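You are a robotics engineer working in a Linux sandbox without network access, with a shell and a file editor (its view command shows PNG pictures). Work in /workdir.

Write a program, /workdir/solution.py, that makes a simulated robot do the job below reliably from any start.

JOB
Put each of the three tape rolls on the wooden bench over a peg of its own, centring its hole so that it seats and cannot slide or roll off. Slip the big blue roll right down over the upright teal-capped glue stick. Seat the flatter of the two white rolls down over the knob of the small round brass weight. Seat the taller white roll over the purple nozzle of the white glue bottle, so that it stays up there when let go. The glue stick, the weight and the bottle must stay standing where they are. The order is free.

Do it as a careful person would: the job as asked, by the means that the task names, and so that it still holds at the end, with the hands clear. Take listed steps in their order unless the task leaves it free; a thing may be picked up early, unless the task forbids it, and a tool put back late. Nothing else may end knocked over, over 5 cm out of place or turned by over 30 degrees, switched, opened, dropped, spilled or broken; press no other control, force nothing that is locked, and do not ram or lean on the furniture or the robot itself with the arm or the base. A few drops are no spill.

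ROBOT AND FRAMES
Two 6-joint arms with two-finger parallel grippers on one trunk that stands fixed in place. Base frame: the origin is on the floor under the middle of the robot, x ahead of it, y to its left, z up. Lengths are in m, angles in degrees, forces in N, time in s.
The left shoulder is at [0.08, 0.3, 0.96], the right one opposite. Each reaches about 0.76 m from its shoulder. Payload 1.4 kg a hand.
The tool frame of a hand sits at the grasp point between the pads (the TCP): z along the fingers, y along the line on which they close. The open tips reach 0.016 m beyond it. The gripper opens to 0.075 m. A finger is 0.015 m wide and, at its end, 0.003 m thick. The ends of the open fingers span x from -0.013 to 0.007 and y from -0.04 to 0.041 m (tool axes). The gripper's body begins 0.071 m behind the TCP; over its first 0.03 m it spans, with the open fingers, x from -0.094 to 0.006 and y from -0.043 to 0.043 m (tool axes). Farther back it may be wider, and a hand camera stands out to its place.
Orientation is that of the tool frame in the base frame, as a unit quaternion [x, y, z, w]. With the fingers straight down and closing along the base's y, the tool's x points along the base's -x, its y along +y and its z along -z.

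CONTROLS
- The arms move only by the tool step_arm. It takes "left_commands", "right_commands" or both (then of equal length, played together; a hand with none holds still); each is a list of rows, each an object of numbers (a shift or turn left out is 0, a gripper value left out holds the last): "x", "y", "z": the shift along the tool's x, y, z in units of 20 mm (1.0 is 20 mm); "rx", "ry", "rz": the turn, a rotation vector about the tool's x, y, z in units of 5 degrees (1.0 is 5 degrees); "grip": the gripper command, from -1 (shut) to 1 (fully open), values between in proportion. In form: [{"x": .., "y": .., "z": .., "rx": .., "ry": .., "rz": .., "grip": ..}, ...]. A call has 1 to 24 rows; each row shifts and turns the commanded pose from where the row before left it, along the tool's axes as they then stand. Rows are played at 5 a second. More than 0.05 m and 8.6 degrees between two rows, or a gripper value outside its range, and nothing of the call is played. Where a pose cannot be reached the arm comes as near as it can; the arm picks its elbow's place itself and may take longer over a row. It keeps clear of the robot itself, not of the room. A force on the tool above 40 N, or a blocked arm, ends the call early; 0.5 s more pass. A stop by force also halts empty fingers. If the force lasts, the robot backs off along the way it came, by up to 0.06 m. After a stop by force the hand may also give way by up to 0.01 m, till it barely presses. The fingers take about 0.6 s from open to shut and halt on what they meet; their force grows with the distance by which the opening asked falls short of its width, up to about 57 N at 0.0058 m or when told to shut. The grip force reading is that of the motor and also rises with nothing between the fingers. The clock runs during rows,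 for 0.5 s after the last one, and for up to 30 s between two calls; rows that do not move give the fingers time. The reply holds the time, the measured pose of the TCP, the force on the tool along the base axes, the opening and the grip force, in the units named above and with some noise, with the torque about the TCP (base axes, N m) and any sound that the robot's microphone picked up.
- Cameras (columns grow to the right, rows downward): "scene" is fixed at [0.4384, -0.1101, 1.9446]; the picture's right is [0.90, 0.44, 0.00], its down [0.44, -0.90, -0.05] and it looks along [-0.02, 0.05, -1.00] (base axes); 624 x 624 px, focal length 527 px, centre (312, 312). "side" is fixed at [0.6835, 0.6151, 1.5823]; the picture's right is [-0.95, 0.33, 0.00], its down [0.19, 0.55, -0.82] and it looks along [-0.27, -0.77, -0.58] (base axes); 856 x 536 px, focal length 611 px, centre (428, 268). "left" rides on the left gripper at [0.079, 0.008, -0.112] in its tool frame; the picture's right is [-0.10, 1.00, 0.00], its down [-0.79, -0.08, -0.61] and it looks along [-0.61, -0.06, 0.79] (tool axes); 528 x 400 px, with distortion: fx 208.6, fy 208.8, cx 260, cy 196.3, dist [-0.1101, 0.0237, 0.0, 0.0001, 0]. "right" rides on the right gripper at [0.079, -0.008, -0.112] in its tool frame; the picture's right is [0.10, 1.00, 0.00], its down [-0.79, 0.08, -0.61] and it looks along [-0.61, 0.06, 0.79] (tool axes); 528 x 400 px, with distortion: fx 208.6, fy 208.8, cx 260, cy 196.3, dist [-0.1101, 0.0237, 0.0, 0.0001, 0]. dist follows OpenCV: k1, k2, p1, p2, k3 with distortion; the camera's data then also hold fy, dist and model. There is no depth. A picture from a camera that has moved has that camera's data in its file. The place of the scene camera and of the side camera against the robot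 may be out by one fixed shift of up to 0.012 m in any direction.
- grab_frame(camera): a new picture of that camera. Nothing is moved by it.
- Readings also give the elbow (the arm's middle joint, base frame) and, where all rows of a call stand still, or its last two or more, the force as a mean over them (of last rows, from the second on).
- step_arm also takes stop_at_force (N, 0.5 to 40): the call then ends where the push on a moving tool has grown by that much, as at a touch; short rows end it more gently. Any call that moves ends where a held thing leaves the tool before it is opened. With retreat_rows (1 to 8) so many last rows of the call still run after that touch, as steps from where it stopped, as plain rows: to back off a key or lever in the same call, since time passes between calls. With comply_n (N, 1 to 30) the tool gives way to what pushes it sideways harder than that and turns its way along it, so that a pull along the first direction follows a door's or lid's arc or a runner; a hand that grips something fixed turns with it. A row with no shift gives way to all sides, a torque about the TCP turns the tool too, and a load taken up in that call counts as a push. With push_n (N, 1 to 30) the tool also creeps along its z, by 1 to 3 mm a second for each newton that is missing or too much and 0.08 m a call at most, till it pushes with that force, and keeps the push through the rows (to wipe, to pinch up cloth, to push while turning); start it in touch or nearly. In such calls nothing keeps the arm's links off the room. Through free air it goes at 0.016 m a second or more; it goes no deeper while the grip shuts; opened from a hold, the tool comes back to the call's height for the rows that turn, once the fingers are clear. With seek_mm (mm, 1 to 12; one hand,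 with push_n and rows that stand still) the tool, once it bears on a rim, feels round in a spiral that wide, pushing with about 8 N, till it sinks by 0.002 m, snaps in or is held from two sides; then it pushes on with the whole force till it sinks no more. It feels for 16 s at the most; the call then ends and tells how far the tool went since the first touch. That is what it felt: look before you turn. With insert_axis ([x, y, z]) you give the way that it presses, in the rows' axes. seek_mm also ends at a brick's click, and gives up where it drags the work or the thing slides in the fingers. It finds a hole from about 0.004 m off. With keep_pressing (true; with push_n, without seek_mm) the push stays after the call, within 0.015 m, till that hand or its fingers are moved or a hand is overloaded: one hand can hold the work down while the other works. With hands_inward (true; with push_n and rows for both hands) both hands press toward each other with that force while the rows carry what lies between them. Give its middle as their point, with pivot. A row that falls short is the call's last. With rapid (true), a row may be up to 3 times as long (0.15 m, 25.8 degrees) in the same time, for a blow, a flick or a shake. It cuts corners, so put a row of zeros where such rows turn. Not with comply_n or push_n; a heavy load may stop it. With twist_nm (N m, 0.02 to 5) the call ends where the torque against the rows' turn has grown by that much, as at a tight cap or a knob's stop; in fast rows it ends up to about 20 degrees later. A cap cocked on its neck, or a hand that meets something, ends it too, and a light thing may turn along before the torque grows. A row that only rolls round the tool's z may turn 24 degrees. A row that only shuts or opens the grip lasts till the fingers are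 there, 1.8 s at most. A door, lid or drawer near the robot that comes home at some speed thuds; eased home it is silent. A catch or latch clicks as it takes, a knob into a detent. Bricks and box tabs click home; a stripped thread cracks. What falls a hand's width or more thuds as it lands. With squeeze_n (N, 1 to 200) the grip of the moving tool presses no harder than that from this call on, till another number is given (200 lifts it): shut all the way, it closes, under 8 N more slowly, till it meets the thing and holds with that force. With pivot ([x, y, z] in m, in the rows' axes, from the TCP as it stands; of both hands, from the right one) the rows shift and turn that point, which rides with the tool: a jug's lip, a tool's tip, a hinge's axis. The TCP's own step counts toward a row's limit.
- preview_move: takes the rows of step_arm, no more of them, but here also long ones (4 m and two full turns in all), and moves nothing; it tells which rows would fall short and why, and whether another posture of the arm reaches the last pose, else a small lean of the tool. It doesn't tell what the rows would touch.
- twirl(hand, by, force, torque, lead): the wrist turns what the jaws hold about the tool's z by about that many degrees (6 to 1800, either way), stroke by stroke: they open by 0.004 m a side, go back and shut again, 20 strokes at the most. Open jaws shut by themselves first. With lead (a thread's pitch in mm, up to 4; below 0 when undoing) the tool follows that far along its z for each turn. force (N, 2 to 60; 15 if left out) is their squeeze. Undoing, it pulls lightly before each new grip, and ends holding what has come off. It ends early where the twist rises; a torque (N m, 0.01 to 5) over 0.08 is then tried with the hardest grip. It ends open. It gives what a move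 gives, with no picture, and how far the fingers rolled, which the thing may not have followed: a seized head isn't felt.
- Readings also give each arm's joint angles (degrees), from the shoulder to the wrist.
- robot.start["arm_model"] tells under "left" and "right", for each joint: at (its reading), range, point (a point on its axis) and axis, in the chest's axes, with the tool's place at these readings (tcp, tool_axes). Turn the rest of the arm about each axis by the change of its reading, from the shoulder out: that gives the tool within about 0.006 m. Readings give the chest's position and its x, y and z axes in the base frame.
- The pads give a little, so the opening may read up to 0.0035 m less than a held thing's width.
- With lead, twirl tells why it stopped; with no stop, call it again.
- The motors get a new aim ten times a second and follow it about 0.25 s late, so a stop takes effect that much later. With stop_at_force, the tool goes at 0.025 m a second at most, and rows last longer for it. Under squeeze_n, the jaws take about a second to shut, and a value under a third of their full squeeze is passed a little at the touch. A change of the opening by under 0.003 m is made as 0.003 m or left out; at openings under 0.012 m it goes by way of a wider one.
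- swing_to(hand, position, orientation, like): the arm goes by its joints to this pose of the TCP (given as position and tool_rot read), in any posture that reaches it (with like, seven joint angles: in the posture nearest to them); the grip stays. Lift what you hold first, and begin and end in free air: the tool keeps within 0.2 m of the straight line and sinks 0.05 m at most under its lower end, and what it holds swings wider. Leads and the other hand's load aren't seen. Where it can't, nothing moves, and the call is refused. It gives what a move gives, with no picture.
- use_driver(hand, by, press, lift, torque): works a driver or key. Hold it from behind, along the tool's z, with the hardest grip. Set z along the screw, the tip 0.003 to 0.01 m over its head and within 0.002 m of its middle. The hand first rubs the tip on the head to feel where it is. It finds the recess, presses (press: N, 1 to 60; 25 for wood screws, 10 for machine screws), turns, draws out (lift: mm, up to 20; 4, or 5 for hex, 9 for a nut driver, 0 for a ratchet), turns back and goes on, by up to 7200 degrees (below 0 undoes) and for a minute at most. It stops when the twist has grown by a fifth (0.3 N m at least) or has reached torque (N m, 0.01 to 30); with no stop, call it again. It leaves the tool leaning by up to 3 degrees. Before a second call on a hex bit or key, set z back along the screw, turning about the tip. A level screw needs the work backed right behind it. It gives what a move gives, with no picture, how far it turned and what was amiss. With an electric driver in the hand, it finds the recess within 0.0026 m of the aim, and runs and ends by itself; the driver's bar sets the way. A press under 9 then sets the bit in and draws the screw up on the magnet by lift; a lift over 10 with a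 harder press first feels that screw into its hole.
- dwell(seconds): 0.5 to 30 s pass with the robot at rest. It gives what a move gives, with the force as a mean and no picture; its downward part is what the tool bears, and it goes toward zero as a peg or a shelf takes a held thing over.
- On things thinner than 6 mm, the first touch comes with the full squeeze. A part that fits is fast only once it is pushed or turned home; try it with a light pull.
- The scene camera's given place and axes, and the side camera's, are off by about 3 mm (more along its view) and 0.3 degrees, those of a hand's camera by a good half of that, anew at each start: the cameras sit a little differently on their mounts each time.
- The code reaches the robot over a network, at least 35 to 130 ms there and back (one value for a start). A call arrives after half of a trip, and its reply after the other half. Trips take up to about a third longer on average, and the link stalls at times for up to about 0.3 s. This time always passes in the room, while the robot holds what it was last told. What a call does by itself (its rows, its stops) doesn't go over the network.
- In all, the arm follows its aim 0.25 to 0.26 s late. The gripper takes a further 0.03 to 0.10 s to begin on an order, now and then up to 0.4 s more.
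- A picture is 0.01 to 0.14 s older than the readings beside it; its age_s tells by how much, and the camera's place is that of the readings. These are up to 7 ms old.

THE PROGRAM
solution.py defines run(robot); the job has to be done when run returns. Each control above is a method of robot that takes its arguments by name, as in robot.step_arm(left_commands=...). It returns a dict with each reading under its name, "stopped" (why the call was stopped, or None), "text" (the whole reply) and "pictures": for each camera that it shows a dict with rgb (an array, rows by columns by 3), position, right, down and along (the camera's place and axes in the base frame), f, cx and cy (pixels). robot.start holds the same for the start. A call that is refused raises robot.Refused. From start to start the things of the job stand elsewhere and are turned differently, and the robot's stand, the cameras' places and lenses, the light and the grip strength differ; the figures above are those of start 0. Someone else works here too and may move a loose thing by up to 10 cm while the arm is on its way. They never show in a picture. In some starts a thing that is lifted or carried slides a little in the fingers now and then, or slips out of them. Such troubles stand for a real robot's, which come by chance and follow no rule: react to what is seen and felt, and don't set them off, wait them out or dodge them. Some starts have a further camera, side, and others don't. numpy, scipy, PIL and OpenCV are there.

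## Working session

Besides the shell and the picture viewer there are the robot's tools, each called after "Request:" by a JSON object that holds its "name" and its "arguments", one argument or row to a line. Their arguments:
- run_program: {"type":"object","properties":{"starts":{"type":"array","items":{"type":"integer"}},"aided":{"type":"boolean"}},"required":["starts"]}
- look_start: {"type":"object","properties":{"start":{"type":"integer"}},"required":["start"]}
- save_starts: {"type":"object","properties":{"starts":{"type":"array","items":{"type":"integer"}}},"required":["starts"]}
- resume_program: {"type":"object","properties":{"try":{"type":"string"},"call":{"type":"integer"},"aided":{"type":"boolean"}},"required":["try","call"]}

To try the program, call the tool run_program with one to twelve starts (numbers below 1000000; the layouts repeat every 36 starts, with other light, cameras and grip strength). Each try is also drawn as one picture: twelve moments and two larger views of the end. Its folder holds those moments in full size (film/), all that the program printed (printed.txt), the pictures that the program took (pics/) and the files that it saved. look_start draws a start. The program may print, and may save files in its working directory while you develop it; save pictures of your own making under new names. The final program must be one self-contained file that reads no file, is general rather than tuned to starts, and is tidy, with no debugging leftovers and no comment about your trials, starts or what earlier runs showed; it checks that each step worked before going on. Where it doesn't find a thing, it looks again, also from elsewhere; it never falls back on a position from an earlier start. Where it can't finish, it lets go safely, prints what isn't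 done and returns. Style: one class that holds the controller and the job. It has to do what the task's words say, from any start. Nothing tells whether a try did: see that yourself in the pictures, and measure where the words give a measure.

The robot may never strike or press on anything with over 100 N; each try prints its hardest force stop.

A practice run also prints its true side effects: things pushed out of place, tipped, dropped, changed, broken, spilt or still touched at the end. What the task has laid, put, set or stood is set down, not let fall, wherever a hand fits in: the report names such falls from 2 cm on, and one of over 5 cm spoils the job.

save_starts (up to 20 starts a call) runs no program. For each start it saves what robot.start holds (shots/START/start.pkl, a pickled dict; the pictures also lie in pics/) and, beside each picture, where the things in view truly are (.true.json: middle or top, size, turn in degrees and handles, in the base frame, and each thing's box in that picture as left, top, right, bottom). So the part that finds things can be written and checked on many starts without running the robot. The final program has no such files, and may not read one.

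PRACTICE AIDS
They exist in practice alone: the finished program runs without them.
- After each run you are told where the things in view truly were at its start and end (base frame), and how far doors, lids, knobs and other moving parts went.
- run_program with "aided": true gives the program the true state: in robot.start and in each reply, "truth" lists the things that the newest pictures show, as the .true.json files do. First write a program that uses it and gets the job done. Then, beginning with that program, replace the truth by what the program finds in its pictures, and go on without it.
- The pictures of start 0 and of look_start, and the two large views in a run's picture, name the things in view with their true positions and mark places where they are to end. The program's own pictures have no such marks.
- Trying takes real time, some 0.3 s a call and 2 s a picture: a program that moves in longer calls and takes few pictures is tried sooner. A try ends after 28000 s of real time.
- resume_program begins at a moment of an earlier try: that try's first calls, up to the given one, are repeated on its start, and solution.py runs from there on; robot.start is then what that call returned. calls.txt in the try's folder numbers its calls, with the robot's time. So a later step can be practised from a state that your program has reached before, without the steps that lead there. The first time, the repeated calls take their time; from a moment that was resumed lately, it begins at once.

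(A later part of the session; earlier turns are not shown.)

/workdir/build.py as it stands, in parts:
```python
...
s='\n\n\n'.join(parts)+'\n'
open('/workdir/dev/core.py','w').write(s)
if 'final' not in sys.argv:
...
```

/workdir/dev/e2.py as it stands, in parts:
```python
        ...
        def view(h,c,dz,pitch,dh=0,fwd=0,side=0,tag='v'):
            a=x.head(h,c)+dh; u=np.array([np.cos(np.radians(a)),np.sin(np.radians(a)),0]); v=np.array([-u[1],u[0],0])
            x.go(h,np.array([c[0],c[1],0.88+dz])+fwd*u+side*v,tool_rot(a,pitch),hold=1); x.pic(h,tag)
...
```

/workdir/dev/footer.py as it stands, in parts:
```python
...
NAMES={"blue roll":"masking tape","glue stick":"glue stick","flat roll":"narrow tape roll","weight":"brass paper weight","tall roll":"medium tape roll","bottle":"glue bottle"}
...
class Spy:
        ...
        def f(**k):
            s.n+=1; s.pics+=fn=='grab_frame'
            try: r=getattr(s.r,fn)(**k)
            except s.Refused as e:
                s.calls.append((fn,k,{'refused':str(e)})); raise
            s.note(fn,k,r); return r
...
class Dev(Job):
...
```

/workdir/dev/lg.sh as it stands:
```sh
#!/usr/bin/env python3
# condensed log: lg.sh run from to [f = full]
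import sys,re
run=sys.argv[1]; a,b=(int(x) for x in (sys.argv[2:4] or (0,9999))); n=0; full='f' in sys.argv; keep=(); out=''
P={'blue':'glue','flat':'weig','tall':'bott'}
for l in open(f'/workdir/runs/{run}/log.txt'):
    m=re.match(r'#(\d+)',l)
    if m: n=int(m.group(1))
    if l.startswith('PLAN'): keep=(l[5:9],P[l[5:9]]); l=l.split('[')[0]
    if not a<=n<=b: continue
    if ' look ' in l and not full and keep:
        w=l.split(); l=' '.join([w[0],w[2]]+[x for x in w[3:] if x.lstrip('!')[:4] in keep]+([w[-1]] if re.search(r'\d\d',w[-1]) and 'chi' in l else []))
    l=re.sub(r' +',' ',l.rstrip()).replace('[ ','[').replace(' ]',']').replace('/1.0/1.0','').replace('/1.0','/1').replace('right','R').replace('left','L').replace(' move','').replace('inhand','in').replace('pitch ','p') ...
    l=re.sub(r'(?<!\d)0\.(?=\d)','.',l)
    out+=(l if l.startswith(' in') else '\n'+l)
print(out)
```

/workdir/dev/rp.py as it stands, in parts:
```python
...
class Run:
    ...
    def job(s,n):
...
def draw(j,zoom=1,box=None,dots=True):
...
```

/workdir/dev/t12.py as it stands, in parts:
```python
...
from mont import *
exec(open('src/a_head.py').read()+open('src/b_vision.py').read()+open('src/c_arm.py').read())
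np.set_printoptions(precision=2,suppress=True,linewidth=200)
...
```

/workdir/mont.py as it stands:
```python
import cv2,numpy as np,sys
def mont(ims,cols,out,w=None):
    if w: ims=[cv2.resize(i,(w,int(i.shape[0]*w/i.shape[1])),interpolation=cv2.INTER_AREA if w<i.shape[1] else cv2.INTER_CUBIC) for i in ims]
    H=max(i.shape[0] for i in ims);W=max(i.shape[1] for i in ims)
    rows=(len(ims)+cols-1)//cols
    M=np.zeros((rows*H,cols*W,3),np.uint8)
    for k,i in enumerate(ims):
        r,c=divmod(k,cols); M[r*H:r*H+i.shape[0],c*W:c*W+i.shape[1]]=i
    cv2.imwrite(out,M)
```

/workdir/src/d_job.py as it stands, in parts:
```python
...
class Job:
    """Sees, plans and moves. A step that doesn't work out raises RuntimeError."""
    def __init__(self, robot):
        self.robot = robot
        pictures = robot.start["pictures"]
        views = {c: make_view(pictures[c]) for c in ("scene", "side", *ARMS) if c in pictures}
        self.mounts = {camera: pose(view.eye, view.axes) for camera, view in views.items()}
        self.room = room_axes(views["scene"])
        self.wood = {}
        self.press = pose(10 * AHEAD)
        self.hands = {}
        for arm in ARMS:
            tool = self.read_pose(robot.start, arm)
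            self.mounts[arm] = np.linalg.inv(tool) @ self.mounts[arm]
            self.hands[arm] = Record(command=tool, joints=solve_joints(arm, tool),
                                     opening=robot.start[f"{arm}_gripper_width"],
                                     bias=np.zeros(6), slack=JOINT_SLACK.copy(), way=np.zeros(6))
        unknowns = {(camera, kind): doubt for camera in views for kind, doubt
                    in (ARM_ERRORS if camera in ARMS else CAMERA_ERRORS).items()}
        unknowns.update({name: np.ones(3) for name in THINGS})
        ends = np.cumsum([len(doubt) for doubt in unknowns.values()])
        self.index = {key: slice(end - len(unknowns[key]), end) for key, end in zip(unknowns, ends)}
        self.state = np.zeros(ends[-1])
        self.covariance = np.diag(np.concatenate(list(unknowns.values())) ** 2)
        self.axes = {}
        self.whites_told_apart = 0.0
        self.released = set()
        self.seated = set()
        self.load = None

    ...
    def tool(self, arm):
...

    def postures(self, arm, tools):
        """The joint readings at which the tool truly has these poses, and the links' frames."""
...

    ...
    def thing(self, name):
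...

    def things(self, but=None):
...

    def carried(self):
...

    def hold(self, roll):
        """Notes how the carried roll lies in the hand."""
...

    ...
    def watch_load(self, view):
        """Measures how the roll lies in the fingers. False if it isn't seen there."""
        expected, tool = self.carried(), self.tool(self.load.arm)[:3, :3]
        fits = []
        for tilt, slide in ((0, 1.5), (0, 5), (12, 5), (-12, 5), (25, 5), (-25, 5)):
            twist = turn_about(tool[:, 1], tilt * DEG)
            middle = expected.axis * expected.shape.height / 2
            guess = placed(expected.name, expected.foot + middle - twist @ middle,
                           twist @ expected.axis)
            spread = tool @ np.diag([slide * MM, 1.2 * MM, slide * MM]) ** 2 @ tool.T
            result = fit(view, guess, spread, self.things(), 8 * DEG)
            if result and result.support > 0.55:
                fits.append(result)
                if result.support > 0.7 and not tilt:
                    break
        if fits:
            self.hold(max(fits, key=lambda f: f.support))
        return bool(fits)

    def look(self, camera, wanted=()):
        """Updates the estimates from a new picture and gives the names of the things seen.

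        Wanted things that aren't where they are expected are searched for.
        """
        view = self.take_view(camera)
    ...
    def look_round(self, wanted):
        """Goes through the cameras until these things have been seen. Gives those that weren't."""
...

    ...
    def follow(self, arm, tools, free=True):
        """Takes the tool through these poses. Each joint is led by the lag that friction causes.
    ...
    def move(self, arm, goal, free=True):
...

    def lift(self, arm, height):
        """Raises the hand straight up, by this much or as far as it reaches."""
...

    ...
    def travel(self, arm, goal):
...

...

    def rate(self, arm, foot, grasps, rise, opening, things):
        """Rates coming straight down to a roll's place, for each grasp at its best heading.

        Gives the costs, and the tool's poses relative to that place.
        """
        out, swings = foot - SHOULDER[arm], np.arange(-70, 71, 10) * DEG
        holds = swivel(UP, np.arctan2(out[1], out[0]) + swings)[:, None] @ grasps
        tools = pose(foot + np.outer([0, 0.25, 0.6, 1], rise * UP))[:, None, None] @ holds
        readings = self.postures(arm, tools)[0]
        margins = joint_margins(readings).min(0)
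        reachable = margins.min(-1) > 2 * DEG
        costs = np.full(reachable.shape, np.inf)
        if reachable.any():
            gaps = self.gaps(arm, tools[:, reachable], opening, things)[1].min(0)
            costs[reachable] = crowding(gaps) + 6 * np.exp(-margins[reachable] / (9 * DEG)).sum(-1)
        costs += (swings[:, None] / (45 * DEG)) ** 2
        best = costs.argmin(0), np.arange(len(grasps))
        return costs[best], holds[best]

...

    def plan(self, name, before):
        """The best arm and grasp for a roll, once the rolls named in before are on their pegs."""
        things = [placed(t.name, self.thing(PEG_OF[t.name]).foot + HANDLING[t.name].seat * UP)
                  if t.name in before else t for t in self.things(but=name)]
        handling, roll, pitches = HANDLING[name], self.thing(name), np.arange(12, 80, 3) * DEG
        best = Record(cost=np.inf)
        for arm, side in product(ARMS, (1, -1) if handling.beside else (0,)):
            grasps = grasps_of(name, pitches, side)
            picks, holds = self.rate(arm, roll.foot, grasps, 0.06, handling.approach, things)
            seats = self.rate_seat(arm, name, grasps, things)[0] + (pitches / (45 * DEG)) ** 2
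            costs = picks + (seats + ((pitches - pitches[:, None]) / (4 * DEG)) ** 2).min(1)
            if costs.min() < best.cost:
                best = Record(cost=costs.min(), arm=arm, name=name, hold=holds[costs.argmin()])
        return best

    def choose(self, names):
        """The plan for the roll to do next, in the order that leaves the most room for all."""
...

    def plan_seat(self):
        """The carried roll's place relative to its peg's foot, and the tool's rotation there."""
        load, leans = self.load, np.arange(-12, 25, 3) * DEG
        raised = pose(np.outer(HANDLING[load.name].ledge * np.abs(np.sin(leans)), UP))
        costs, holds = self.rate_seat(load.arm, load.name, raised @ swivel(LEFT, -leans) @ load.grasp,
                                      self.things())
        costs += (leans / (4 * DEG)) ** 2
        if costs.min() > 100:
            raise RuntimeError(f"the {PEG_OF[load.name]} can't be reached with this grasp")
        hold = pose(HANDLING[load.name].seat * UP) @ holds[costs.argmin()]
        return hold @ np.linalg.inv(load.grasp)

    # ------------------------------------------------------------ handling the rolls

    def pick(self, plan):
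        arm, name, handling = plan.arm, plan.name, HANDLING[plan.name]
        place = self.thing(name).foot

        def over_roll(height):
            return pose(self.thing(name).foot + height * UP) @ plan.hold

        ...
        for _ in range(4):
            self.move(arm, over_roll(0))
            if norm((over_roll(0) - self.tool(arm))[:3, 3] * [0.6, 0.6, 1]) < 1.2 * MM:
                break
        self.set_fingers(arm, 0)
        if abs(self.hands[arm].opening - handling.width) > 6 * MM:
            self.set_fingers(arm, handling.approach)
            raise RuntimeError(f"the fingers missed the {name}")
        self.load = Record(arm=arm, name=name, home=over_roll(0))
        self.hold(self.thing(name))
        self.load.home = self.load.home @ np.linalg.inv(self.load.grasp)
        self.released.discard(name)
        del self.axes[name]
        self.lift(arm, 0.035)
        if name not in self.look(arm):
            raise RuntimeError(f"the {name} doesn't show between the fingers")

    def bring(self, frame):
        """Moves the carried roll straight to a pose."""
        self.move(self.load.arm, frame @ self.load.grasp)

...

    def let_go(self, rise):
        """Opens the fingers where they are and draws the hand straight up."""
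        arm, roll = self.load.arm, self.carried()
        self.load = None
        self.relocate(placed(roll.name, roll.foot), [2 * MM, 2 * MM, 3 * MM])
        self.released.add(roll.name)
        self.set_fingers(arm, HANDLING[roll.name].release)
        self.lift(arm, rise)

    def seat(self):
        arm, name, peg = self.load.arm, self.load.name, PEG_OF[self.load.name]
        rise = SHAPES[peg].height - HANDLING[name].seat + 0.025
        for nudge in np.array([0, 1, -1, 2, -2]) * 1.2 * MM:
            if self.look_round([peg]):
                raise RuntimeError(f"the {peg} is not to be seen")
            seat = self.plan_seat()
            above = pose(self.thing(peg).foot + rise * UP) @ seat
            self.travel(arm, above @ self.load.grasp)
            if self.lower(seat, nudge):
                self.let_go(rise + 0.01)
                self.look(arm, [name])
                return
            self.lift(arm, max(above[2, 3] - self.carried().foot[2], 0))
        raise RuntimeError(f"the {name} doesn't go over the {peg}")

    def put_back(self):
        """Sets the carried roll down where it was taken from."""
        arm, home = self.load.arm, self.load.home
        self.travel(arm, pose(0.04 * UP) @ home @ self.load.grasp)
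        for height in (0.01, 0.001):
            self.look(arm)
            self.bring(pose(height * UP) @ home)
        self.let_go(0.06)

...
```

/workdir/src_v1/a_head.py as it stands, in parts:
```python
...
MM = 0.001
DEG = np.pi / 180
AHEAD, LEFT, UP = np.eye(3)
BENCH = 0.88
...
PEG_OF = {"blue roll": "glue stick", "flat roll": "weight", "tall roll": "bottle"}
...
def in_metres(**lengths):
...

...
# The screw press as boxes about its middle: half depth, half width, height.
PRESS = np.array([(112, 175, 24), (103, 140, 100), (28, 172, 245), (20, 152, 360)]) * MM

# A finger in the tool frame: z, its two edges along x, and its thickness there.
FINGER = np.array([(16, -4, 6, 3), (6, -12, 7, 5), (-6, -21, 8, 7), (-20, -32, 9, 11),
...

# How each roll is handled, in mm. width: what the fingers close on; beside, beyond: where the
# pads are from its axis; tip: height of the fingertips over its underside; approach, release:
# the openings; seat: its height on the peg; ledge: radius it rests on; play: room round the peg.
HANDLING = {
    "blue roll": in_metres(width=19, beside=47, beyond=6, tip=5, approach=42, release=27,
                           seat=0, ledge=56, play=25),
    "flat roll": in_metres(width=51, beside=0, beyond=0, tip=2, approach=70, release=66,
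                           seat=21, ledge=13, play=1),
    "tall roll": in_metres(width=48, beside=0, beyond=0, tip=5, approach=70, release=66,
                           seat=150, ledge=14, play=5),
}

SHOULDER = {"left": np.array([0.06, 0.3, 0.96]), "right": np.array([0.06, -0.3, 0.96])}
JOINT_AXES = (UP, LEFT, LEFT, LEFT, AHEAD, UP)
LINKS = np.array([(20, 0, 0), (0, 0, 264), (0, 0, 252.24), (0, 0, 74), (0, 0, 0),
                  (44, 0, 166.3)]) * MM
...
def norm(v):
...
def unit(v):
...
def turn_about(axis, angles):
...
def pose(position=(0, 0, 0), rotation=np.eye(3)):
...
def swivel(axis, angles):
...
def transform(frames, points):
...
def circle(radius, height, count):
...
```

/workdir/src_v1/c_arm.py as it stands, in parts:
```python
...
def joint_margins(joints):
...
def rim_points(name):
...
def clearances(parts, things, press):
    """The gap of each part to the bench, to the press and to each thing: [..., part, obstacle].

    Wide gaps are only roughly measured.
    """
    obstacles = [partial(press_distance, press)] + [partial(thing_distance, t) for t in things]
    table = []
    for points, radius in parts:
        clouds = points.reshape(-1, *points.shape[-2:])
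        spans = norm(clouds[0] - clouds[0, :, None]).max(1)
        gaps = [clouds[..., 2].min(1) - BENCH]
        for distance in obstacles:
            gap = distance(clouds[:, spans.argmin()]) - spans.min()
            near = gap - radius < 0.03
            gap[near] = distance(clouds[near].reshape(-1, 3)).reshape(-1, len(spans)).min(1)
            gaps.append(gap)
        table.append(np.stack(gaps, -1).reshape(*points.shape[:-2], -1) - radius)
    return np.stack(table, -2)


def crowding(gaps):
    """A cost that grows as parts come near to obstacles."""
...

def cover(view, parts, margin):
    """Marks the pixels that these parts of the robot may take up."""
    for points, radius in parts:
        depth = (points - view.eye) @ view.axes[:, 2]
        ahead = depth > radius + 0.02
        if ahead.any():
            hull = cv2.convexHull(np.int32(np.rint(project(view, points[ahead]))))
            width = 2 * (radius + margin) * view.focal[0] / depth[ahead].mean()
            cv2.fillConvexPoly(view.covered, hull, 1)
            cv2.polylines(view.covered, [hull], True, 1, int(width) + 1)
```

View /workdir/shots/8/pics/000_scene.png

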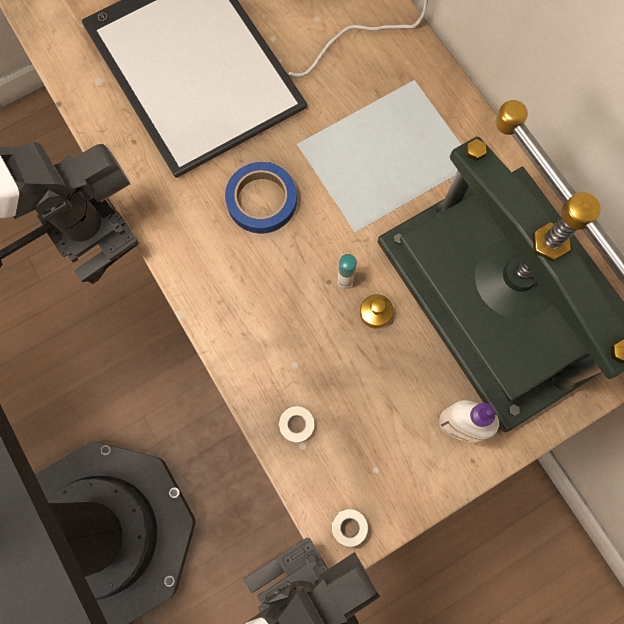

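```bash
cd /workdir && cat > dev/ed.py <<'EOF'
class F:
    def __init__(s,p): s.p='/workdir/'+p; s.s=open(s.p).read()
    def __enter__(s): return s
    def __exit__(s,t,*a):
        if t is None: open(s.p,'w').write(s.s)
    def rep(s,a,b):
        assert s.s.count(a)==1,(s.s.count(a),a); s.s=s.s.replace(a,b)
    def all(s,a,b):
        assert a in s.s,a; s.s=s.s.replace(a,b)
    def between(s,a,b,new):
        i=s.s.index(a); j=s.s.index(b,i) if b else len(s.s); s.s=s.s[:i]+new+s.s[j:]
EOF
python3 - <<'EOF'
import sys; sys.path+=['/workdir/dev']
from ed import *
with F('src/a_head.py') as f:
    f.between("# How each roll is handled","SHOULDER =",'''# How each roll is handled, in mm. width: what the fingers close on; beside, beyond: where the
# pads are from its axis; tip: height of the fingertips over its underside; approach, release:
# the openings; seat: its height on the peg; top: how far the peg stands out over that;
# ledge: the radius that it rests on; play: its room round the peg.
HANDLING = {
    "blue roll": in_metres(width=19, beside=47, beyond=6, tip=5, approach=42, release=27,
                           seat=0, top=97, ledge=56, play=25),
    "flat roll": in_metres(width=51, beside=0, beyond=0, tip=2, approach=70, release=66,
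                           seat=21, top=23.5, ledge=13, play=0.6),
    "tall roll": in_metres(width=48, beside=0, beyond=0, tip=5, approach=70, release=66,
                           seat=150, top=25, ledge=14, play=5),
}
ENTRY_LEAN = {"blue roll": 0, "flat roll": 10 * DEG, "tall roll": 0}

''')
with F('src/c_arm.py') as f:
    f.rep('''def cover(view''','''def descent(roll, heights):
    """The roll's poses at these heights over its seat. A close fit goes on near side first."""
    leans = ENTRY_LEAN[roll] * np.clip(heights / HANDLING[roll].top, 0, 1)
    return pose(np.multiply.outer(heights, UP), turn_about(LEFT, -leans))


def cover(view''')
    f.rep('''        gaps = [clouds[..., 2].min(1) - BENCH]
''','''        before_bench = (press[:3, 3] - clouds) @ press[:3, 0] - PRESS_TO_BENCH_EDGE
        gaps = [np.maximum(clouds[..., 2] - BENCH, before_bench).min(1)]
''')
with F('src/a_head.py') as f:
    f.rep("(20, 152, 360)]) * MM\n","(20, 152, 360)]) * MM\nPRESS_TO_BENCH_EDGE = 0.455\n")
with F('src/d_job.py') as f:
    f.rep("self.press = pose(10 * AHEAD)","self.press = pose(10 * LEFT)")
    f.between("    def rate(self","    def plan(self",'''    def rate(self, arm, foot, stations, grasps, opening, things):
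        """Rates coming down to a roll's place by these stations, for each grasp.

        Gives the costs, and the headings at which they are least.
        """
        out, swings = foot - SHOULDER[arm], np.arange(-70, 71, 10) * DEG
        headings = swivel(UP, np.arctan2(out[1], out[0]) + swings)
        tools = (pose(foot) @ headings)[:, None] @ stations[:, None, None] @ grasps
        margins = joint_margins(self.postures(arm, tools)[0]).min(0)
        reachable = margins.min(-1) > 2 * DEG
        costs = np.full(reachable.shape, np.inf)
        if reachable.any():
            gaps = self.gaps(arm, tools[:, reachable], opening, things)[1].min(0)
            costs[reachable] = crowding(gaps) + 6 * np.exp(-margins[reachable] / (9 * DEG)).sum(-1)
        costs += (swings[:, None] / (45 * DEG)) ** 2
        return costs.min(0), headings[costs.argmin(0)]

    def rate_seat(self, arm, name, grasps, things):
        """As rate, for the place on the peg; the headings come with a shift from the seat.

        To gain room or reach, a wide roll may sit off centre, and a roll that is round its peg
        may be let go a little over its seat.
        """
        handling = HANDLING[name]
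        seat = self.thing(PEG_OF[name]).foot + handling.seat * UP
        shifts = np.concatenate([circle(r, z, 8 if r else 1) for r in (0, 5 * MM, 10 * MM, 15 * MM)
                                 for z in np.linspace(0, 18 * MM, 4) if r < 0.7 * handling.play])
        rims = (seat + shifts * [1, 1, 0])[:, None] + rim_points(name)
        extra = crowding(clearances([(rims, 0)], things, self.press)[..., 1:])
        extra += (norm(shifts) / (8 * MM)) ** 2 + 2 * shifts[:, 2] / MM
        costs, places, rated = np.full(len(grasps), np.inf), np.zeros_like(grasps), 0
        for i in np.argsort(extra):
            if extra[i] > costs.min() or rated == 9:
                break
            heights = np.linspace(shifts[i, 2], handling.top, 3)
            stations = descent(name, np.r_[heights, handling.top + 0.012])
            cost, headings = self.rate(arm, seat + shifts[i] * [1, 1, 0], stations, grasps,
                                       handling.release, things)
            better = cost + extra[i] < costs
            costs[better] = cost[better] + extra[i]
            places[better] = pose(shifts[i]) @ headings[better]
            rated += cost.min() < 100
        return costs, places

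''')
    f.rep('''            picks, holds = self.rate(arm, roll.foot, grasps, 0.06, handling.approach, things)
''','''            picks, headings = self.rate(arm, roll.foot, stations, grasps, handling.approach, things)
''')
    f.rep('''        best = Record(cost=np.inf)
''','''        best, stations = Record(cost=np.inf), pose(np.outer([0, 0.015, 0.035, 0.06], UP))
''')
    f.rep('''                best = Record(cost=costs.min(), arm=arm, name=name, hold=holds[costs.argmin()])
''','''                hold = (headings @ grasps)[costs.argmin()]
                best = Record(cost=costs.min(), arm=arm, name=name, hold=hold)
''')
    f.between("    def plan_seat(self","    # ------------------------------------------------------------ handling",'''    def plan_seat(self):
        """Decides where on its peg the carried roll is to be let go, and how it leans there."""
        load, leans = self.load, np.arange(-12, 25, 3) * DEG
        slants = pose(np.outer(HANDLING[load.name].ledge * np.abs(np.sin(leans)), UP),
                      turn_about(LEFT, -leans))
        costs, places = self.rate_seat(load.arm, load.name, slants @ load.grasp, self.things())
        costs += (leans / (4 * DEG)) ** 2
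        if costs.min() > 100:
            raise RuntimeError(f"the {PEG_OF[load.name]} can't be reached with this grasp")
        load.place, load.slant = places[costs.argmin()], slants[costs.argmin()]
        load.lowest, load.place[2, 3] = load.place[2, 3], 0

''')
    f.between("    def bring(self","    def let_go(self",'''    def over_seat(self, height, ahead=0.0):
        """The carried roll's planned pose at a height over its seat."""
        load = self.load
        seat = self.thing(PEG_OF[load.name]).foot + HANDLING[load.name].seat * UP
        return (pose(seat) @ load.place @ pose(ahead * AHEAD) @ descent(load.name, height)
                @ load.slant)

    def height(self):
        return self.carried().foot[2] - self.over_seat(0)[2, 3]

    def bring(self, frame, free=True):
        """Moves the carried roll straight to a pose."""
        self.move(self.load.arm, frame @ self.load.grasp, free)

    def centre(self, ahead):
        """Brings the roll's hole just over the peg, by sight. False if that doesn't work out."""
        arm, name, peg = self.load.arm, self.load.name, PEG_OF[self.load.name]
        handling, place = HANDLING[name], self.thing(peg).foot
        tolerance = np.array([1.2, 0.6, 2]) * MM + handling.play / 12
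        for count in range(12):
            if not {name, peg} <= self.look(arm, [peg]) or norm(self.thing(peg).foot - place) > 0.015:
                return False
            target = self.over_seat(handling.top + 6 * MM + handling.play / 5, ahead)
            miss = (target[:3, 3] - self.carried().foot) @ self.load.place[:3, :3]
            if (np.abs(miss) < tolerance * max(count / 5, 1)).all():
                return True
            self.bring(pose(max(-0.3 * miss[2] - 2 * MM, 0) * UP) @ target)
        return False

    def thread(self, ahead):
        """Presses the roll lightly down over the top of the peg. False if it stays on top."""
        load, top = self.load, HANDLING[self.load.name].top
        heights = top - np.array([-3, 0, 3, 6, 8, 9, 10, 10]) * MM
        shares = (1, 1, 1, 1, 0.7, 0.3, 0, -0.3)
        path = [self.over_seat(top, ahead * share) for share in shares]
        self.follow(load.arm, pose(np.outer(heights - top, UP)) @ path @ load.grasp, free=False)
        return self.height() < top - 3.5 * MM

    def lower(self):
        """Slides the threaded roll down its peg."""
        load, handling = self.load, HANDLING[self.load.name]
        if ENTRY_LEAN[load.name]:
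            load.place[:2, 3] += (self.carried().foot - self.over_seat(self.height())[:3, 3])[:2]
        for _ in range(7):
            left = self.height() - load.lowest
            if left < 1.5 * MM:
                break
            rest = max(left - 0.04, 0.4 * left - 3 * MM, 0)
            self.bring(self.over_seat(load.lowest + rest), rest > 0 and not ENTRY_LEAN[load.name])
            if left < 5 * MM:
                break

''')
    f.between("    def seat(self","    def put_back(self",'''    def seat(self):
        arm, name, peg = self.load.arm, self.load.name, PEG_OF[self.load.name]
        rise = HANDLING[name].top + 0.025
        for ahead in np.array([-3, -4.5, -2, -6, -3, 0]) * MM * bool(ENTRY_LEAN[name]):
            if self.look_round([peg]):
                raise RuntimeError(f"the {peg} is not to be seen")
            self.plan_seat()
            self.travel(arm, self.over_seat(rise, ahead) @ self.load.grasp)
            if self.centre(ahead) and self.thread(ahead):
                self.lower()
                self.let_go(rise + 0.01)
                self.look(arm, [name])
                return
            self.lift(arm, max(rise - self.height(), 0))
        raise RuntimeError(f"the {name} doesn't go over the {peg}")

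''')
    f.rep('''        if fits:
            self.hold(max(fits, key=lambda f: f.support))
        return bool(fits)
''','''        if fits:
            # Its size in the picture tells its distance poorly, so that counts only after a slide.
            roll = max(fits, key=lambda f: f.support)
            ray = unit(roll.foot + roll.axis * roll.shape.height / 2 - view.eye)
            slide = roll.foot - transform(self.tool(self.load.arm), self.load.gripped_at)[0]
            roll.foot -= ray * (slide @ ray) / (1 + (norm(slide) / (6 * MM)) ** 2)
            self.hold(roll)
        return bool(fits)
''')
    f.rep('''        self.load = Record(arm=arm, name=name, home=over_roll(0))
''','''        gripped_at = transform(np.linalg.inv(self.tool(arm)), self.thing(name).foot[None])
        self.load = Record(arm=arm, name=name, home=over_roll(0), gripped_at=gripped_at)
''')
EOF
cat > dev/x1.py <<'EOF'
rng=np.random.default_rng(1)
def _choose(s,names): return Job.choose(s,[n for n in names if n=='flat roll'])
Dev.choose=_choose
def _seat(s):
    arm=s.load.arm; s.plan_seat(); s.travel(arm,s.over_seat(0.048,-.003)@s.load.grasp); P=s.load.place.copy(); out=[]
    print('pitch %.0f'%(np.arccos(-s.load.grasp[2,2])/DEG),s.hands[arm].joints/DEG,s.load.lowest)
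    for d,e in [(3,0),(3,1.2),(3,-1.2),(5,0),(1,0),(3,2),(3,-2),(5,1.5),(1.5,-1.5),(3,3),(3,-3),(7,0)]:
        s.load.place=P@pose(e*MM*LEFT); n=s.robot.n
        if not s.centre(-d*MM): out.append('nocentre'); continue
        m=(s.carried().foot-s.thing('weight').foot)@P[:3,:3]*1e3; T=s.robot.truth
        tr=(np.array(T[NAMES['flat roll']]['centre'])-T[NAMES['weight']]['centre'])@P[:3,:3]*1e3
        ok=s.thread(-d*MM); m2=(s.carried().foot-s.thing('weight').foot)@P[:3,:3]*1e3
        out.append('#%d n%d %s t%s -> %s %s'%(s.robot.n,(s.robot.n-n)//2,m[:2],tr[:2].round(),m2,'IN' if ok else '-'))
        s.move(arm,pose((0.034-s.height())*UP)@s.tool(arm))
    open('trials.txt','w').write('\n'.join(out)+'\n')
    Job.seat(s)
Dev.seat=_seat
EOF
python3 build.py x1.py
```

```text
(no output)
```

Request:
{"name": "run_program", "arguments": {
  "starts": [1,4,3],
  "aided": true
}}

```text
start 1: the program ran to its end; ended at 298 s after 297 calls; force stops 0; side effects: none; picture: runs/009_start1/film.png
truly, at the start (base frame, m): masking tape middle [0.584, 0.168, 0.892], turned -74.0 degrees; glue stick middle [0.503, 0.063, 0.928], turned 82.0 degrees; narrow tape roll middle [0.43, 0.001, 0.886], turned 130.0 degrees; brass paper weight middle [0.5, -0.088, 0.902], turned -64.0 degrees; medium tape roll middle [0.482, -0.198, 0.892], turned -46.0 degrees; glue bottle middle [0.659, -0.162, 0.967], turned -142.0 degrees; light pad middle [0.61, 0.51, 0.888], turned -90.0 degrees; right press bench drawer middle [0.608, 0.133, 0.741], slid to 0.0 (shut 0.0, open 0.385)
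truly, at the end (base frame, m): masking tape middle [0.584, 0.168, 0.892], turned -74.0 degrees; glue stick middle [0.503, 0.063, 0.928], turned 82.0 degrees; narrow tape roll middle [0.503, -0.086, 0.907], turned 118.0 degrees; brass paper weight middle [0.502, -0.087, 0.902], turned -64.0 degrees; medium tape roll middle [0.482, -0.198, 0.892], turned -46.0 degrees; glue bottle middle [0.659, -0.162, 0.967], turned -142.0 degrees; light pad middle [0.61, 0.51, 0.888], turned -90.0 degrees
truly, parts that move: right press bench drawer slides from 0 (shut) to 385 (open) mm: 0 at the start, 0 to 0 on the way, 0 at the end; screw press platen slides from 0 (shut) to 60 (open) mm: 0 at the start, 0 to 0 on the way, 0 at the end; screw press bar turns from 0 (shut) to 200 (open) degrees: 0 at the start, 0 to 0 on the way, 0 at the end
pitch 31 [26.4 18.7 77.3 43.2  2.4 -1.5] 0.0
Setback: the weight can't be reached with this grasp.
  at call 129 _seat
pitch 32 [26.3 19.3 77.9 41.3  0.8 -1.4] 0.0
Not done: the blue roll is not on the glue stick.
Not done: the tall roll is not on the bottle.
calls 297 pics 133 t 297.0 real 365

start 4: the program ran to its end; ended at 182 s after 168 calls; force stops 0; side effects: none; picture: runs/009_start4/film.png
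truly, at the start (base frame, m): masking tape middle [0.601, 0.214, 0.892], turned 174.0 degrees; glue stick middle [0.512, 0.085, 0.928], turned -43.0 degrees; narrow tape roll middle [0.467, -0.041, 0.886], turned 60.0 degrees; brass paper weight middle [0.59, 0.099, 0.902], turned 58.0 degrees; medium tape roll middle [0.458, -0.283, 0.892], turned 30.0 degrees; glue bottle middle [0.562, -0.146, 0.967], turned -149.0 degrees; light pad middle [0.61, 0.51, 0.888], turned -90.0 degrees; right press bench drawer middle [0.608, 0.133, 0.741], slid to 0.0 (shut 0.0, open 0.385); light pad key middle [0.52, 0.662, 0.897], slid to -0.0 (shut 0.0, open 0.002)
truly, at the end (base frame, m): masking tape middle [0.601, 0.214, 0.892], turned 174.0 degrees; glue stick middle [0.512, 0.085, 0.928], turned -43.0 degrees; narrow tape roll middle [0.603, 0.095, 0.907], turned 50.0 degrees; brass paper weight middle [0.602, 0.097, 0.902], turned 59.0 degrees; medium tape roll middle [0.458, -0.283, 0.892], turned 30.0 degrees; glue bottle middle [0.562, -0.146, 0.967], turned -149.0 degrees; light pad middle [0.61, 0.51, 0.888], turned -90.0 degrees
truly, parts that move: right press bench drawer slides from 0 (shut) to 385 (open) mm: 0 at the start, 0 to 0 on the way, 0 at the end; light pad key slides from 0 (shut) to 2 (open) mm: -0 at the start, -0 to -0 on the way, -0 at the end; screw press platen slides from 0 (shut) to 60 (open) mm: 0 at the start, 0 to 0 on the way, 0 at the end; screw press bar turns from 0 (shut) to 200 (open) degrees: 0 at the start, 0 to 0 on the way, 0 at the end
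pitch 35 [-23.6  35.9  55.1  46.4 -14.  -16.7] 0.0
Not done: the blue roll is not on the glue stick.
Not done: the tall roll is not on the bottle.
calls 168 pics 76 t 181.9 real 205

start 3: the program ran to its end; ended at 512 s after 430 calls; force stops 0; side effects: none; picture: runs/009_start3/film.png
truly, at the start (base frame, m): masking tape middle [0.507, 0.066, 0.892], turned -65.0 degrees; glue stick middle [0.623, -0.053, 0.928], turned 76.0 degrees; narrow tape roll middle [0.417, -0.116, 0.886], turned -8.0 degrees; brass paper weight middle [0.678, -0.137, 0.902], turned 133.0 degrees; medium tape roll middle [0.529, -0.27, 0.892], turned -42.0 degrees; glue bottle middle [0.503, -0.138, 0.967], turned -113.0 degrees; light pad middle [0.61, 0.46, 0.888], turned -90.0 degrees; light pad key middle [0.52, 0.612, 0.897], slid to -0.0 (shut 0.0, open 0.002); right press bench drawer middle [0.608, 0.083, 0.741], slid to 0.0 (shut 0.0, open 0.385)
truly, at the end (base frame, m): masking tape middle [0.507, 0.066, 0.892], turned -65.0 degrees; glue stick middle [0.623, -0.053, 0.928], turned 76.0 degrees; narrow tape roll middle [0.444, -0.07, 0.886], turned -8.0 degrees; brass paper weight middle [0.68, -0.136, 0.902], turned 133.0 degrees; medium tape roll middle [0.529, -0.27, 0.892], turned -42.0 degrees; glue bottle middle [0.504, -0.139, 0.967], turned -109.0 degrees; light pad middle [0.61, 0.46, 0.888], turned -90.0 degrees; light pad key middle [0.52, 0.612, 0.897], slid to -0.0 (shut 0.0, open 0.002)
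truly, parts that move: light pad key slides from 0 (shut) to 2 (open) mm: -0 at the start, -0 to -0 on the way, -0 at the end; right press bench drawer slides from 0 (shut) to 385 (open) mm: 0 at the start, 0 to 0 on the way, 0 at the end; screw press platen slides from 0 (shut) to 60 (open) mm: 0 at the start, 0 to 0 on the way, 0 at the end; screw press bar turns from 0 (shut) to 200 (open) degrees: 0 at the start, 0 to 0.2 on the way, 0.2 at the end
pitch 51 [ 11.9  40.9  58.2  19.8 -13.   -3.7] 0.0
Setback: the flat roll doesn't go over the weight.
  at call 74 _seat
pitch 49 [ 11.2  41.8  56.5  22.8 -13.5  -4.1] 0.0
Setback: the flat roll doesn't go over the weight.
  at call 164 _seat
pitch 48 [ 11.4  42.5  54.3  25.  -12.8  -4.2] 0.0
Setback: the flat roll doesn't go over the weight.
  at call 250 _seat
pitch 51 [ 11.3  40.9  57.9  20.6 -13.3  -4.4] 0.0
Setback: the flat roll doesn't go over the weight.
  at call 329 _seat
pitch 51 [ 11.4  41.4  58.8  19.4 -13.1  -4.6] 0.0
Setback: the flat roll doesn't go over the weight.
  at call 419 _seat
Not done: the blue roll is not on the glue stick.
Not done: the flat roll is not on the weight.
Not done: the tall roll is not on the bottle.
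calls 430 pics 244 t 512.0 real 677
```

```bash
cd /workdir && for s in 1 4 3; do cat runs/009_start$s/trials.txt | tr -s ' '; done; dev/lg.sh 009_start3 9 34; dev/lg.sh 009_start1 118 130;  dev/lg.sh 009_start4 145 168
```

```text
#159 n4 [-3. 0.5] t[-4. 1.] -> [-0.2 0.3 39.7] IN
#166 n3 [-3.4 1.3] t[-4. 2.] -> [-0.1 -0.2 40. ] IN
#173 n3 [-1.8 -1.6] t[-3. -1.] -> [-0. -0.4 39.8] IN
#184 n5 [-5.4 -0.5] t[-6. -1.] -> [-0. 0.4 39.9] IN
#195 n5 [-1. -0.3] t[-2. -0.] -> [ 1.2 0.4 47.1] -
#204 n4 [-2.7 2.5] t[-3. 3.] -> [-0.1 1. 40.4] IN
#213 n4 [-3.9 -2.1] t[-4. -1.] -> [ 0. -0.7 39.5] IN
#226 n6 [-3.9 1.5] t[-5. 2.] -> [ 0.1 1.1 40. ] IN
#235 n4 [-1.2 -1.3] t[-2. -1.] -> [ 0.1 -1. 40.1] IN
#254 n9 [-1.2 3.1] t[-2. 2.] -> [ 0.2 1.8 40.2] IN
#261 n3 [-4.2 -3.4] t[-5. -4.] -> [-1. -2.4 45.4] -
#276 n7 [-8.4 0.1] t[-10. 0.] -> [ 0.9 0.6 39.7] IN
#41 n10 [-4.4 -1. ] t[-3. -0.] -> [-0.6 -0.4 47.6] -
#46 n2 [-2.7 1.1] t[-2. 2.] -> [ 2.6 0.9 48. ] -
#63 n8 [-3.2 -1.7] t[-1. -1.] -> [-2.5 0.3 39.4] IN
#66 n1 [-4.9 -0.5] t[-2. 1.] -> [-2. 0.2 40. ] IN
#81 n7 [-0.5 -0.5] t[1. 0.] -> [ 3.1 0.2 47.4] -
#88 n3 [-2.2 2.2] t[-1. 3.] -> [ 1.3 2.6 45.4] -
#103 n7 [-3.1 -1.5] t[0. 0.] -> [ 2. -2.8 47.7] -
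#110 n3 [-4.6 1.5] t[-4. 2.] -> [ 0. 2.1 39.5] IN
#119 n4 [-1.8 -1.3] t[2. 0.] -> [ 2.8 -1.3 48.6] -
nocentre
#133 n5 [-3.1 -2.8] t[ 1. -1.] -> [ 2.1 -3.5 47.8] -
#138 n2 [-5.9 0.3] t[-2. 2.] -> [ 1.3 -0.6 39.9] IN
nocentre
nocentre
nocentre
nocentre
nocentre
nocentre
nocentre
nocentre
nocentre
nocentre
nocentre
nocentre

#9 grip R {'grip': .8666666666666669} .07
#10 R 15 [208.8 98. -107.3] off [-.2 2.2 -3.5]
#11 look R flat:.74 tall:.81 blue:.78 !glue:.96/.4/.5 chi 6,1,2,8
#12 R 5 [.7 -.8 -36.4] off [-.4 -1.2 .4]
#13 look R flat:.71/.9/1 tall:.90/1/.9 blue:.69/1/.8 !glue:.90/.3/.5 !weig:1.00/.0/.3 chi 1,3,4,7
#14 R 4 [.6 -.5 -27.8] off [.3 -.1 0.]
#15 look R flat:.84/.8/1 tall:.73/1/.8 blue:.80/.8/.5 !glue:.85/.3/.5 !weig:.88/.0/.3 chi 1,3,5,17
#16 R 1 [-.7 .2 -7.8] off [-.4 .9 -.8]
#17 grip R {'grip': -1.0} .0508
#18 R 5 [0. 0. 35.] off [.4 .4 4.2]
#19 look R tall:.80/1/.9 blue:.64/1/.8 !glue:.86/.3/.3 !weig:.94/.0/.2 flat:.25/.8/.8 chi 2,3,4 in [7.2 -2.2 15.6] p50.9 s.1 t.2 rel [-260.5 19.3 38.9] err [2.2 -2.4 -.2] [2.7 -2.7 -0.]
STEP _seat
#21 R 30 [245.5 -73.5 28.6] off [.5 0. -2.6]
#22 look R weig:.73 glue:.92/.6/1 flat:.72/.3/.9 chi 4,7,13 in [7.3 -2.3 15.9] p49.5 s.1 t11.4 rel [-3. 6.5 70.8] err [2.9 -3.1 .4] [4. -3.1 -.2]
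#23 R 3 [-.9 -7.4 -15.9] off [.3 -0. -.5]
#24 look R weig:.72/.6/1 glue:.90/.7/1 flat:.27/.5/.9 chi 0,4,0 in [-4. -4.5 8.4] p49.8 s.7 t9.9 rel [-1.3 -2.8 67.9] err [2.7 -5. 14.5] [3. -2.8 -.2]
#25 R 2 [-1.1 1.7 -14.1] off [1.5 .6 5.2]
#26 look R !weig:.36/.5/1 glue:.91/.7/1 flat:.25/.5/.8 chi 1,1 in [-9.6 -3.9 5.6] p47.9 s2.2 t12.6 rel [-.9 -1.3 65.6] err [2.7 -4.5 20.1] [2.9 -2.9 -.2]
#27 look R !weig:.40/.5/1 glue:.91/.7/1 flat:.33/.6/.8 chi 0,0 in [-9.8 -3.9 5.9] p47.6 s2.4 t12.9 rel [-.6 -1.2 65.6] err [3. -4.4 20.1] [2.9 -2.9 -.2]
#28 look R !weig:.41/.5/1 glue:.91/.7/1 flat:.71/.7/.8 chi 0,0 in [-9.1 -4.1 5.3] p48.0 s2.3 t12.5 rel [-1.3 -1.8 65.3] err [2.2 -5.1 19.9] [2.8 -2.9 -.2]
#29 look R !weig:.38/.5/1 glue:.92/.8/1 flat:.32/.7/.8 chi 0,0 in [-8.2 -4.5 4.1] p48.1 s2.3 t12.3 rel [-2.6 -2.8 65.] err [1. -6.1 19.6] [2.8 -2.9 -.2]
#30 look R !weig:.32/.3/1 glue:.93/.7/1 flat:.27/.8/.9 chi 0,0 in [-7.6 -4.7 3.5] p48.0 s2.1 t12.4 rel [-3.2 -3.4 64.8] err [.4 -6.6 19.4] [2.8 -2.9 -.2]
#31 look R !weig:.37/.5/1 glue:.94/.7/1 flat:.30/.8/.8 chi 0,1 in [-7.2 -4.8 3.] p47.9 s2.2 t12.5 rel [-3.7 -3.8 64.7] err [-.1 -7.1 19.2] [2.8 -2.9 -.2]
#32 look R !weig:.35/.3/1 glue:.89/.7/1 flat:.30/.5/.8 chi 0,0 in [-8.6 -4.4 4.7] p47.8 s2.0 t12.5 rel [-1.9 -2.6 65.1] err [1.6 -5.9 20.6] [2.8 -2.9 -.2]
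#33 look R !weig:.30/.3/1 glue:.89/.8/1 flat:.27/.5/.8 chi 0,0 in [-9.9 -4. 6.] p47.5 s2.8 t13.0 rel [-.5 -1.5 65.6] err [3.1 -4.7 21.1] [2.8 -2.9 -.2]
#34 look R !weig:.23/.3/1 glue:.90/.8/1 flat:.34/.7/.8 chi 0,2 in [-8. -4.7 3.7] p47.8 s2.3 t12.6 rel [-2.9 -3.3 65.1] err [.7 -6.6 20.7] [2.8 -2.9 -.2]

#118 look R tall:.86/1/.7 weig:.90/1/.9 glue:.92/.9/1 bott:.96/1/.3 blue:.64/1/.7 flat:.79/1/.9 chi 2,7,3,2,2,1 in [10.4 -.4 22.7] p50.6 s1.2 t10.1 rel [-1.1 -4.9 48.7] err [2.3 1.5 .2] [.3 .9 -.3]
#119 R 1 [.2 .9 2.] off [-.2 -.1 .7]
#120 look R tall:.86/1/.7 !weig:.50/.4/.9 glue:.95/.9/1 bott:.89/1/.4 !blue:.56/1/.7 flat:.78/1/.9 chi 1,2,2,1 in [10.3 -.9 22.8] p50.7 s1.2 t9.9 rel [-1.2 -5.1 51.3] err [3.2 1.4 -.3] [.3 .9 -.3]
#121 look R tall:.83/1/.7 weig:.92/.5/1 glue:.92/.8/1 bott:.83/1/.4 !blue:.58/1/.7 flat:.80/1/.9 chi 2,2,7,2,0 in [10.2 -.9 22.9] p50.6 s1.2 t10.0 rel [-1.1 -4.9 51.4] err [3.3 1.6 -.1] [.3 .9 -.3]
#122 R 1 [-3.9 3.9 -.8] off [1.2 -1. 3.7]
#123 look R tall:.85/1/.7 weig:.92/.5/1 glue:.96/.8/1 bott:.87/1/.6 !blue:.58/1/.7 flat:.85/1/.9 chi 0,4,3,1,0 in [10.2 -1. 23.] p50.6 s1.1 t10.8 rel [-4.1 -3.9 54.6] err [2.3 1.6 .1] [.3 1. -.3]
#124 R 1 [-1.4 1.7 -3.8] off [1. -.1 -.3]
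#125 look R tall:.86/1/.7 !weig:.62/.9/.7 glue:.95/.9/1 bott:.80/1/.5 blue:.62/1/.7 flat:.78/1/.9 chi 2,4,4,0,1,91,91 in [10. -.9 22.9] p50.3 s1.0 t10.5 rel [-173. -93.7 50.5] err [3.1 1.7 .3] [168.1 91.8 -0.]
#126 look scene tall:.97 bott:1.00 glue:.84 blue:.88 chi 2,29,0,4,7
#127 look sblue:.88 glue:.97 !weig:.70/.0/.2 bott:.95 chi 1,2,2
#128 look L glue:.86/.8/1 blue:.87/.9/.7 tall:.95/.8/.9 bott:.91/.7/1 chi 1,6,3,5,0
#129 look R tall:.87/1/.7 glue:.92/.9/1 bott:.88/1/.5 weig:.65/1/.7 !blue:.59/1/.7 flat:.81/1/.9 chi 0,4,1,5,8 in [9.9 -.9 23.] p50.4 s1.0 t10.4 rel [-283.4 -144. 50.4] err [.8 .2 .3] [276.1 140.7 .1]
FAILED _seat
STEP lift
#130 R 6 [0. 0. 40.] off [.1 -.5 -2.]
STEP put_back

#145 look L blue:.98/1/.4 glue:.79/.9/1 weig:.87/1/.9 tall:.61/1/.6 flat:.83/1/.9 chi 3,5,12,4,6 in [7.3 .6 18.] p40.3 s-.0 t9.8 rel [-3.4 3.5 52.5] err [-1.6 .3 -.6] [-1.6 0. -.9]
#146 L 1 [1.6 -.8 -1.9] off [-.9 .2 -2.4]
#147 look L blue:.95/1/.4 glue:.71/.8/1 weig:.86/1/.8 tall:.62/1/.5 flat:.81/1/.8 chi 2,4,5,6,3 in [7.4 .5 17.3] p41.0 s-.7 t8.9 rel [-2.9 4. 48.5] err [-1.9 .8 .4] [-1.5 .1 -.9]
#148 L 1 [1.1 -1.1 2.] off [1. 1.1 .4]
#149 look L blue:.95/1/.4 glue:.76/.8/1 weig:.89/1/.8 tall:.74/1/.4 flat:.81/.9/.8 chi 2,9,7,22,5 in [7.4 .6 17.9] p40.6 s-.2 t10.6 rel [-1.8 .8 49.8] err [-1.4 .4 -.3] [-1. -.3 -.9]
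#150 L 1 [-.5 1.1 .9] off [1. -.7 2.8]
#151 look L blue:.96/1/.4 glue:.77/.8/1 weig:.90/1/.9 bott:.76/1/.3 tall:.72/1/.5 flat:.83/.9/.9 chi 0,10,9,6,2,3 in [7. .5 17.9] p40.4 s-.3 t10.7 rel [-.2 2.9 53.2] err [-1.9 .5 -.9] [-1. -.3 -.9]
#152 L 1 [-1.4 -1.1 -2.5] off [1.1 1.6 2.2]
#153 look L blue:.96/1/.4 glue:.79/.9/1 weig:.88/1/.9 bott:.78/1/.3 tall:.62/1/.5 flat:.77/.9/.9 chi 1,2,7,5,0,4 in [7.5 .2 18.3] p40.3 s-.1 t10.5 rel [-.3 3.3 53.7] err [-.9 -.2 -.4] [-.9 -.3 -.9]
#154 L 1 [-1.2 -1.3 -3.] off [-2.2 .6 -4.4]
#155 look L blue:.92/1/.4 glue:.72/.8/1 weig:.83/1/.8 tall:.71/1/.6 flat:.79/.9/.8 chi 0,1,3,5,4 in [7.6 .8 17.5] p40.9 s-.7 t9.0 rel [-3.9 4.4 46.5] err [-1.3 .9 .5] [-.8 -.2 -.9]
#156 L 1 [2.2 -1.3 3.9] off [-.3 .8 -.2]
#157 look L blue:.95/1/.4 glue:.73/.9/1 weig:.88/1/.8 tall:.78/1/.5 flat:.86/.9/.9 chi 0,2,4,7,2 in [7.5 .5 18.] p40.6 s-.4 t10.3 rel [-2.5 1.6 49.2] err [-.9 .2 .2] [-.7 -.2 -.9]
#158 L 1 [.5 .7 1.4] off [-1.2 -.5 -3.1]
#159 look L blue:.94/1/.4 glue:.83/.8/1 weig:.83/1/.8 tall:.66/1/.5 flat:.80/.9/.9 chi 1,2,6,4,2 in [7.8 1. 18.3] p40.0 s-.2 t10.4 rel [-3. 2.2 48.2] err [-.3 -.2 .2] [-.7 -.2 -.9]
#160 L 8 [4.1 -2.1 -13.7] off [-.7 -.7 4.9]
#161 L 3 [2.3 -1.5 -12.8] off [.2 -.6 -.4]
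#162 L 1 [.1 .3 -3.2] off [.1 -1.5 .1]
#163 grip L {'grip': .7600000000000002} .0657
#164 L 8 [0. 0. 58.5] off [1.4 -1.1 .6]
#165 look L flat:.66/.9/.9 glue:.83/.9/1 weig:.89/1/.7 tall:.83/.7/.9 chi 0,0,1,3,0
STEP park
#166 L 23 [-327.8 206.6 100.6] off [-.5 -1.8 3.1]
#167 look scene tall:.88 bott:.94 flat:.84/1/.9 glue:.91/.9/1 !weig:.88/.0/.6 blue:.90 chi 1,5,5,8,7
#168 look sblue:.89 flat:.89/.9/.9 weig:.78/1/.7 glue:.97/.9/1 bott:.95 tall:.98/.9/1 chi 2,7,9,0,1,1
```

```bash
cd /workdir && python3 - <<'EOF'
import sys; sys.path+=['/workdir/dev']
from rp import *
ims=[]
for run,ns in (('009_start3',(19,22,24,26)),('009_start1',(120,125)),('009_start4',(145,)),('008_start1',(107,))):
    r=Run(run)
    for n in ns:
        j,cam,w=r.job(n)
        if not hasattr(j.load,'gripped_at'): j.load.gripped_at=np.linalg.inv(j.load.grasp)[None,:3,3]
        j.seen=j.look(cam,w)
        ims.append(draw(j,3,(185,100,150,150),False))
mont(ims,4,'/workdir/v/a.png',400)
EOF
```

```text
(no output)
```

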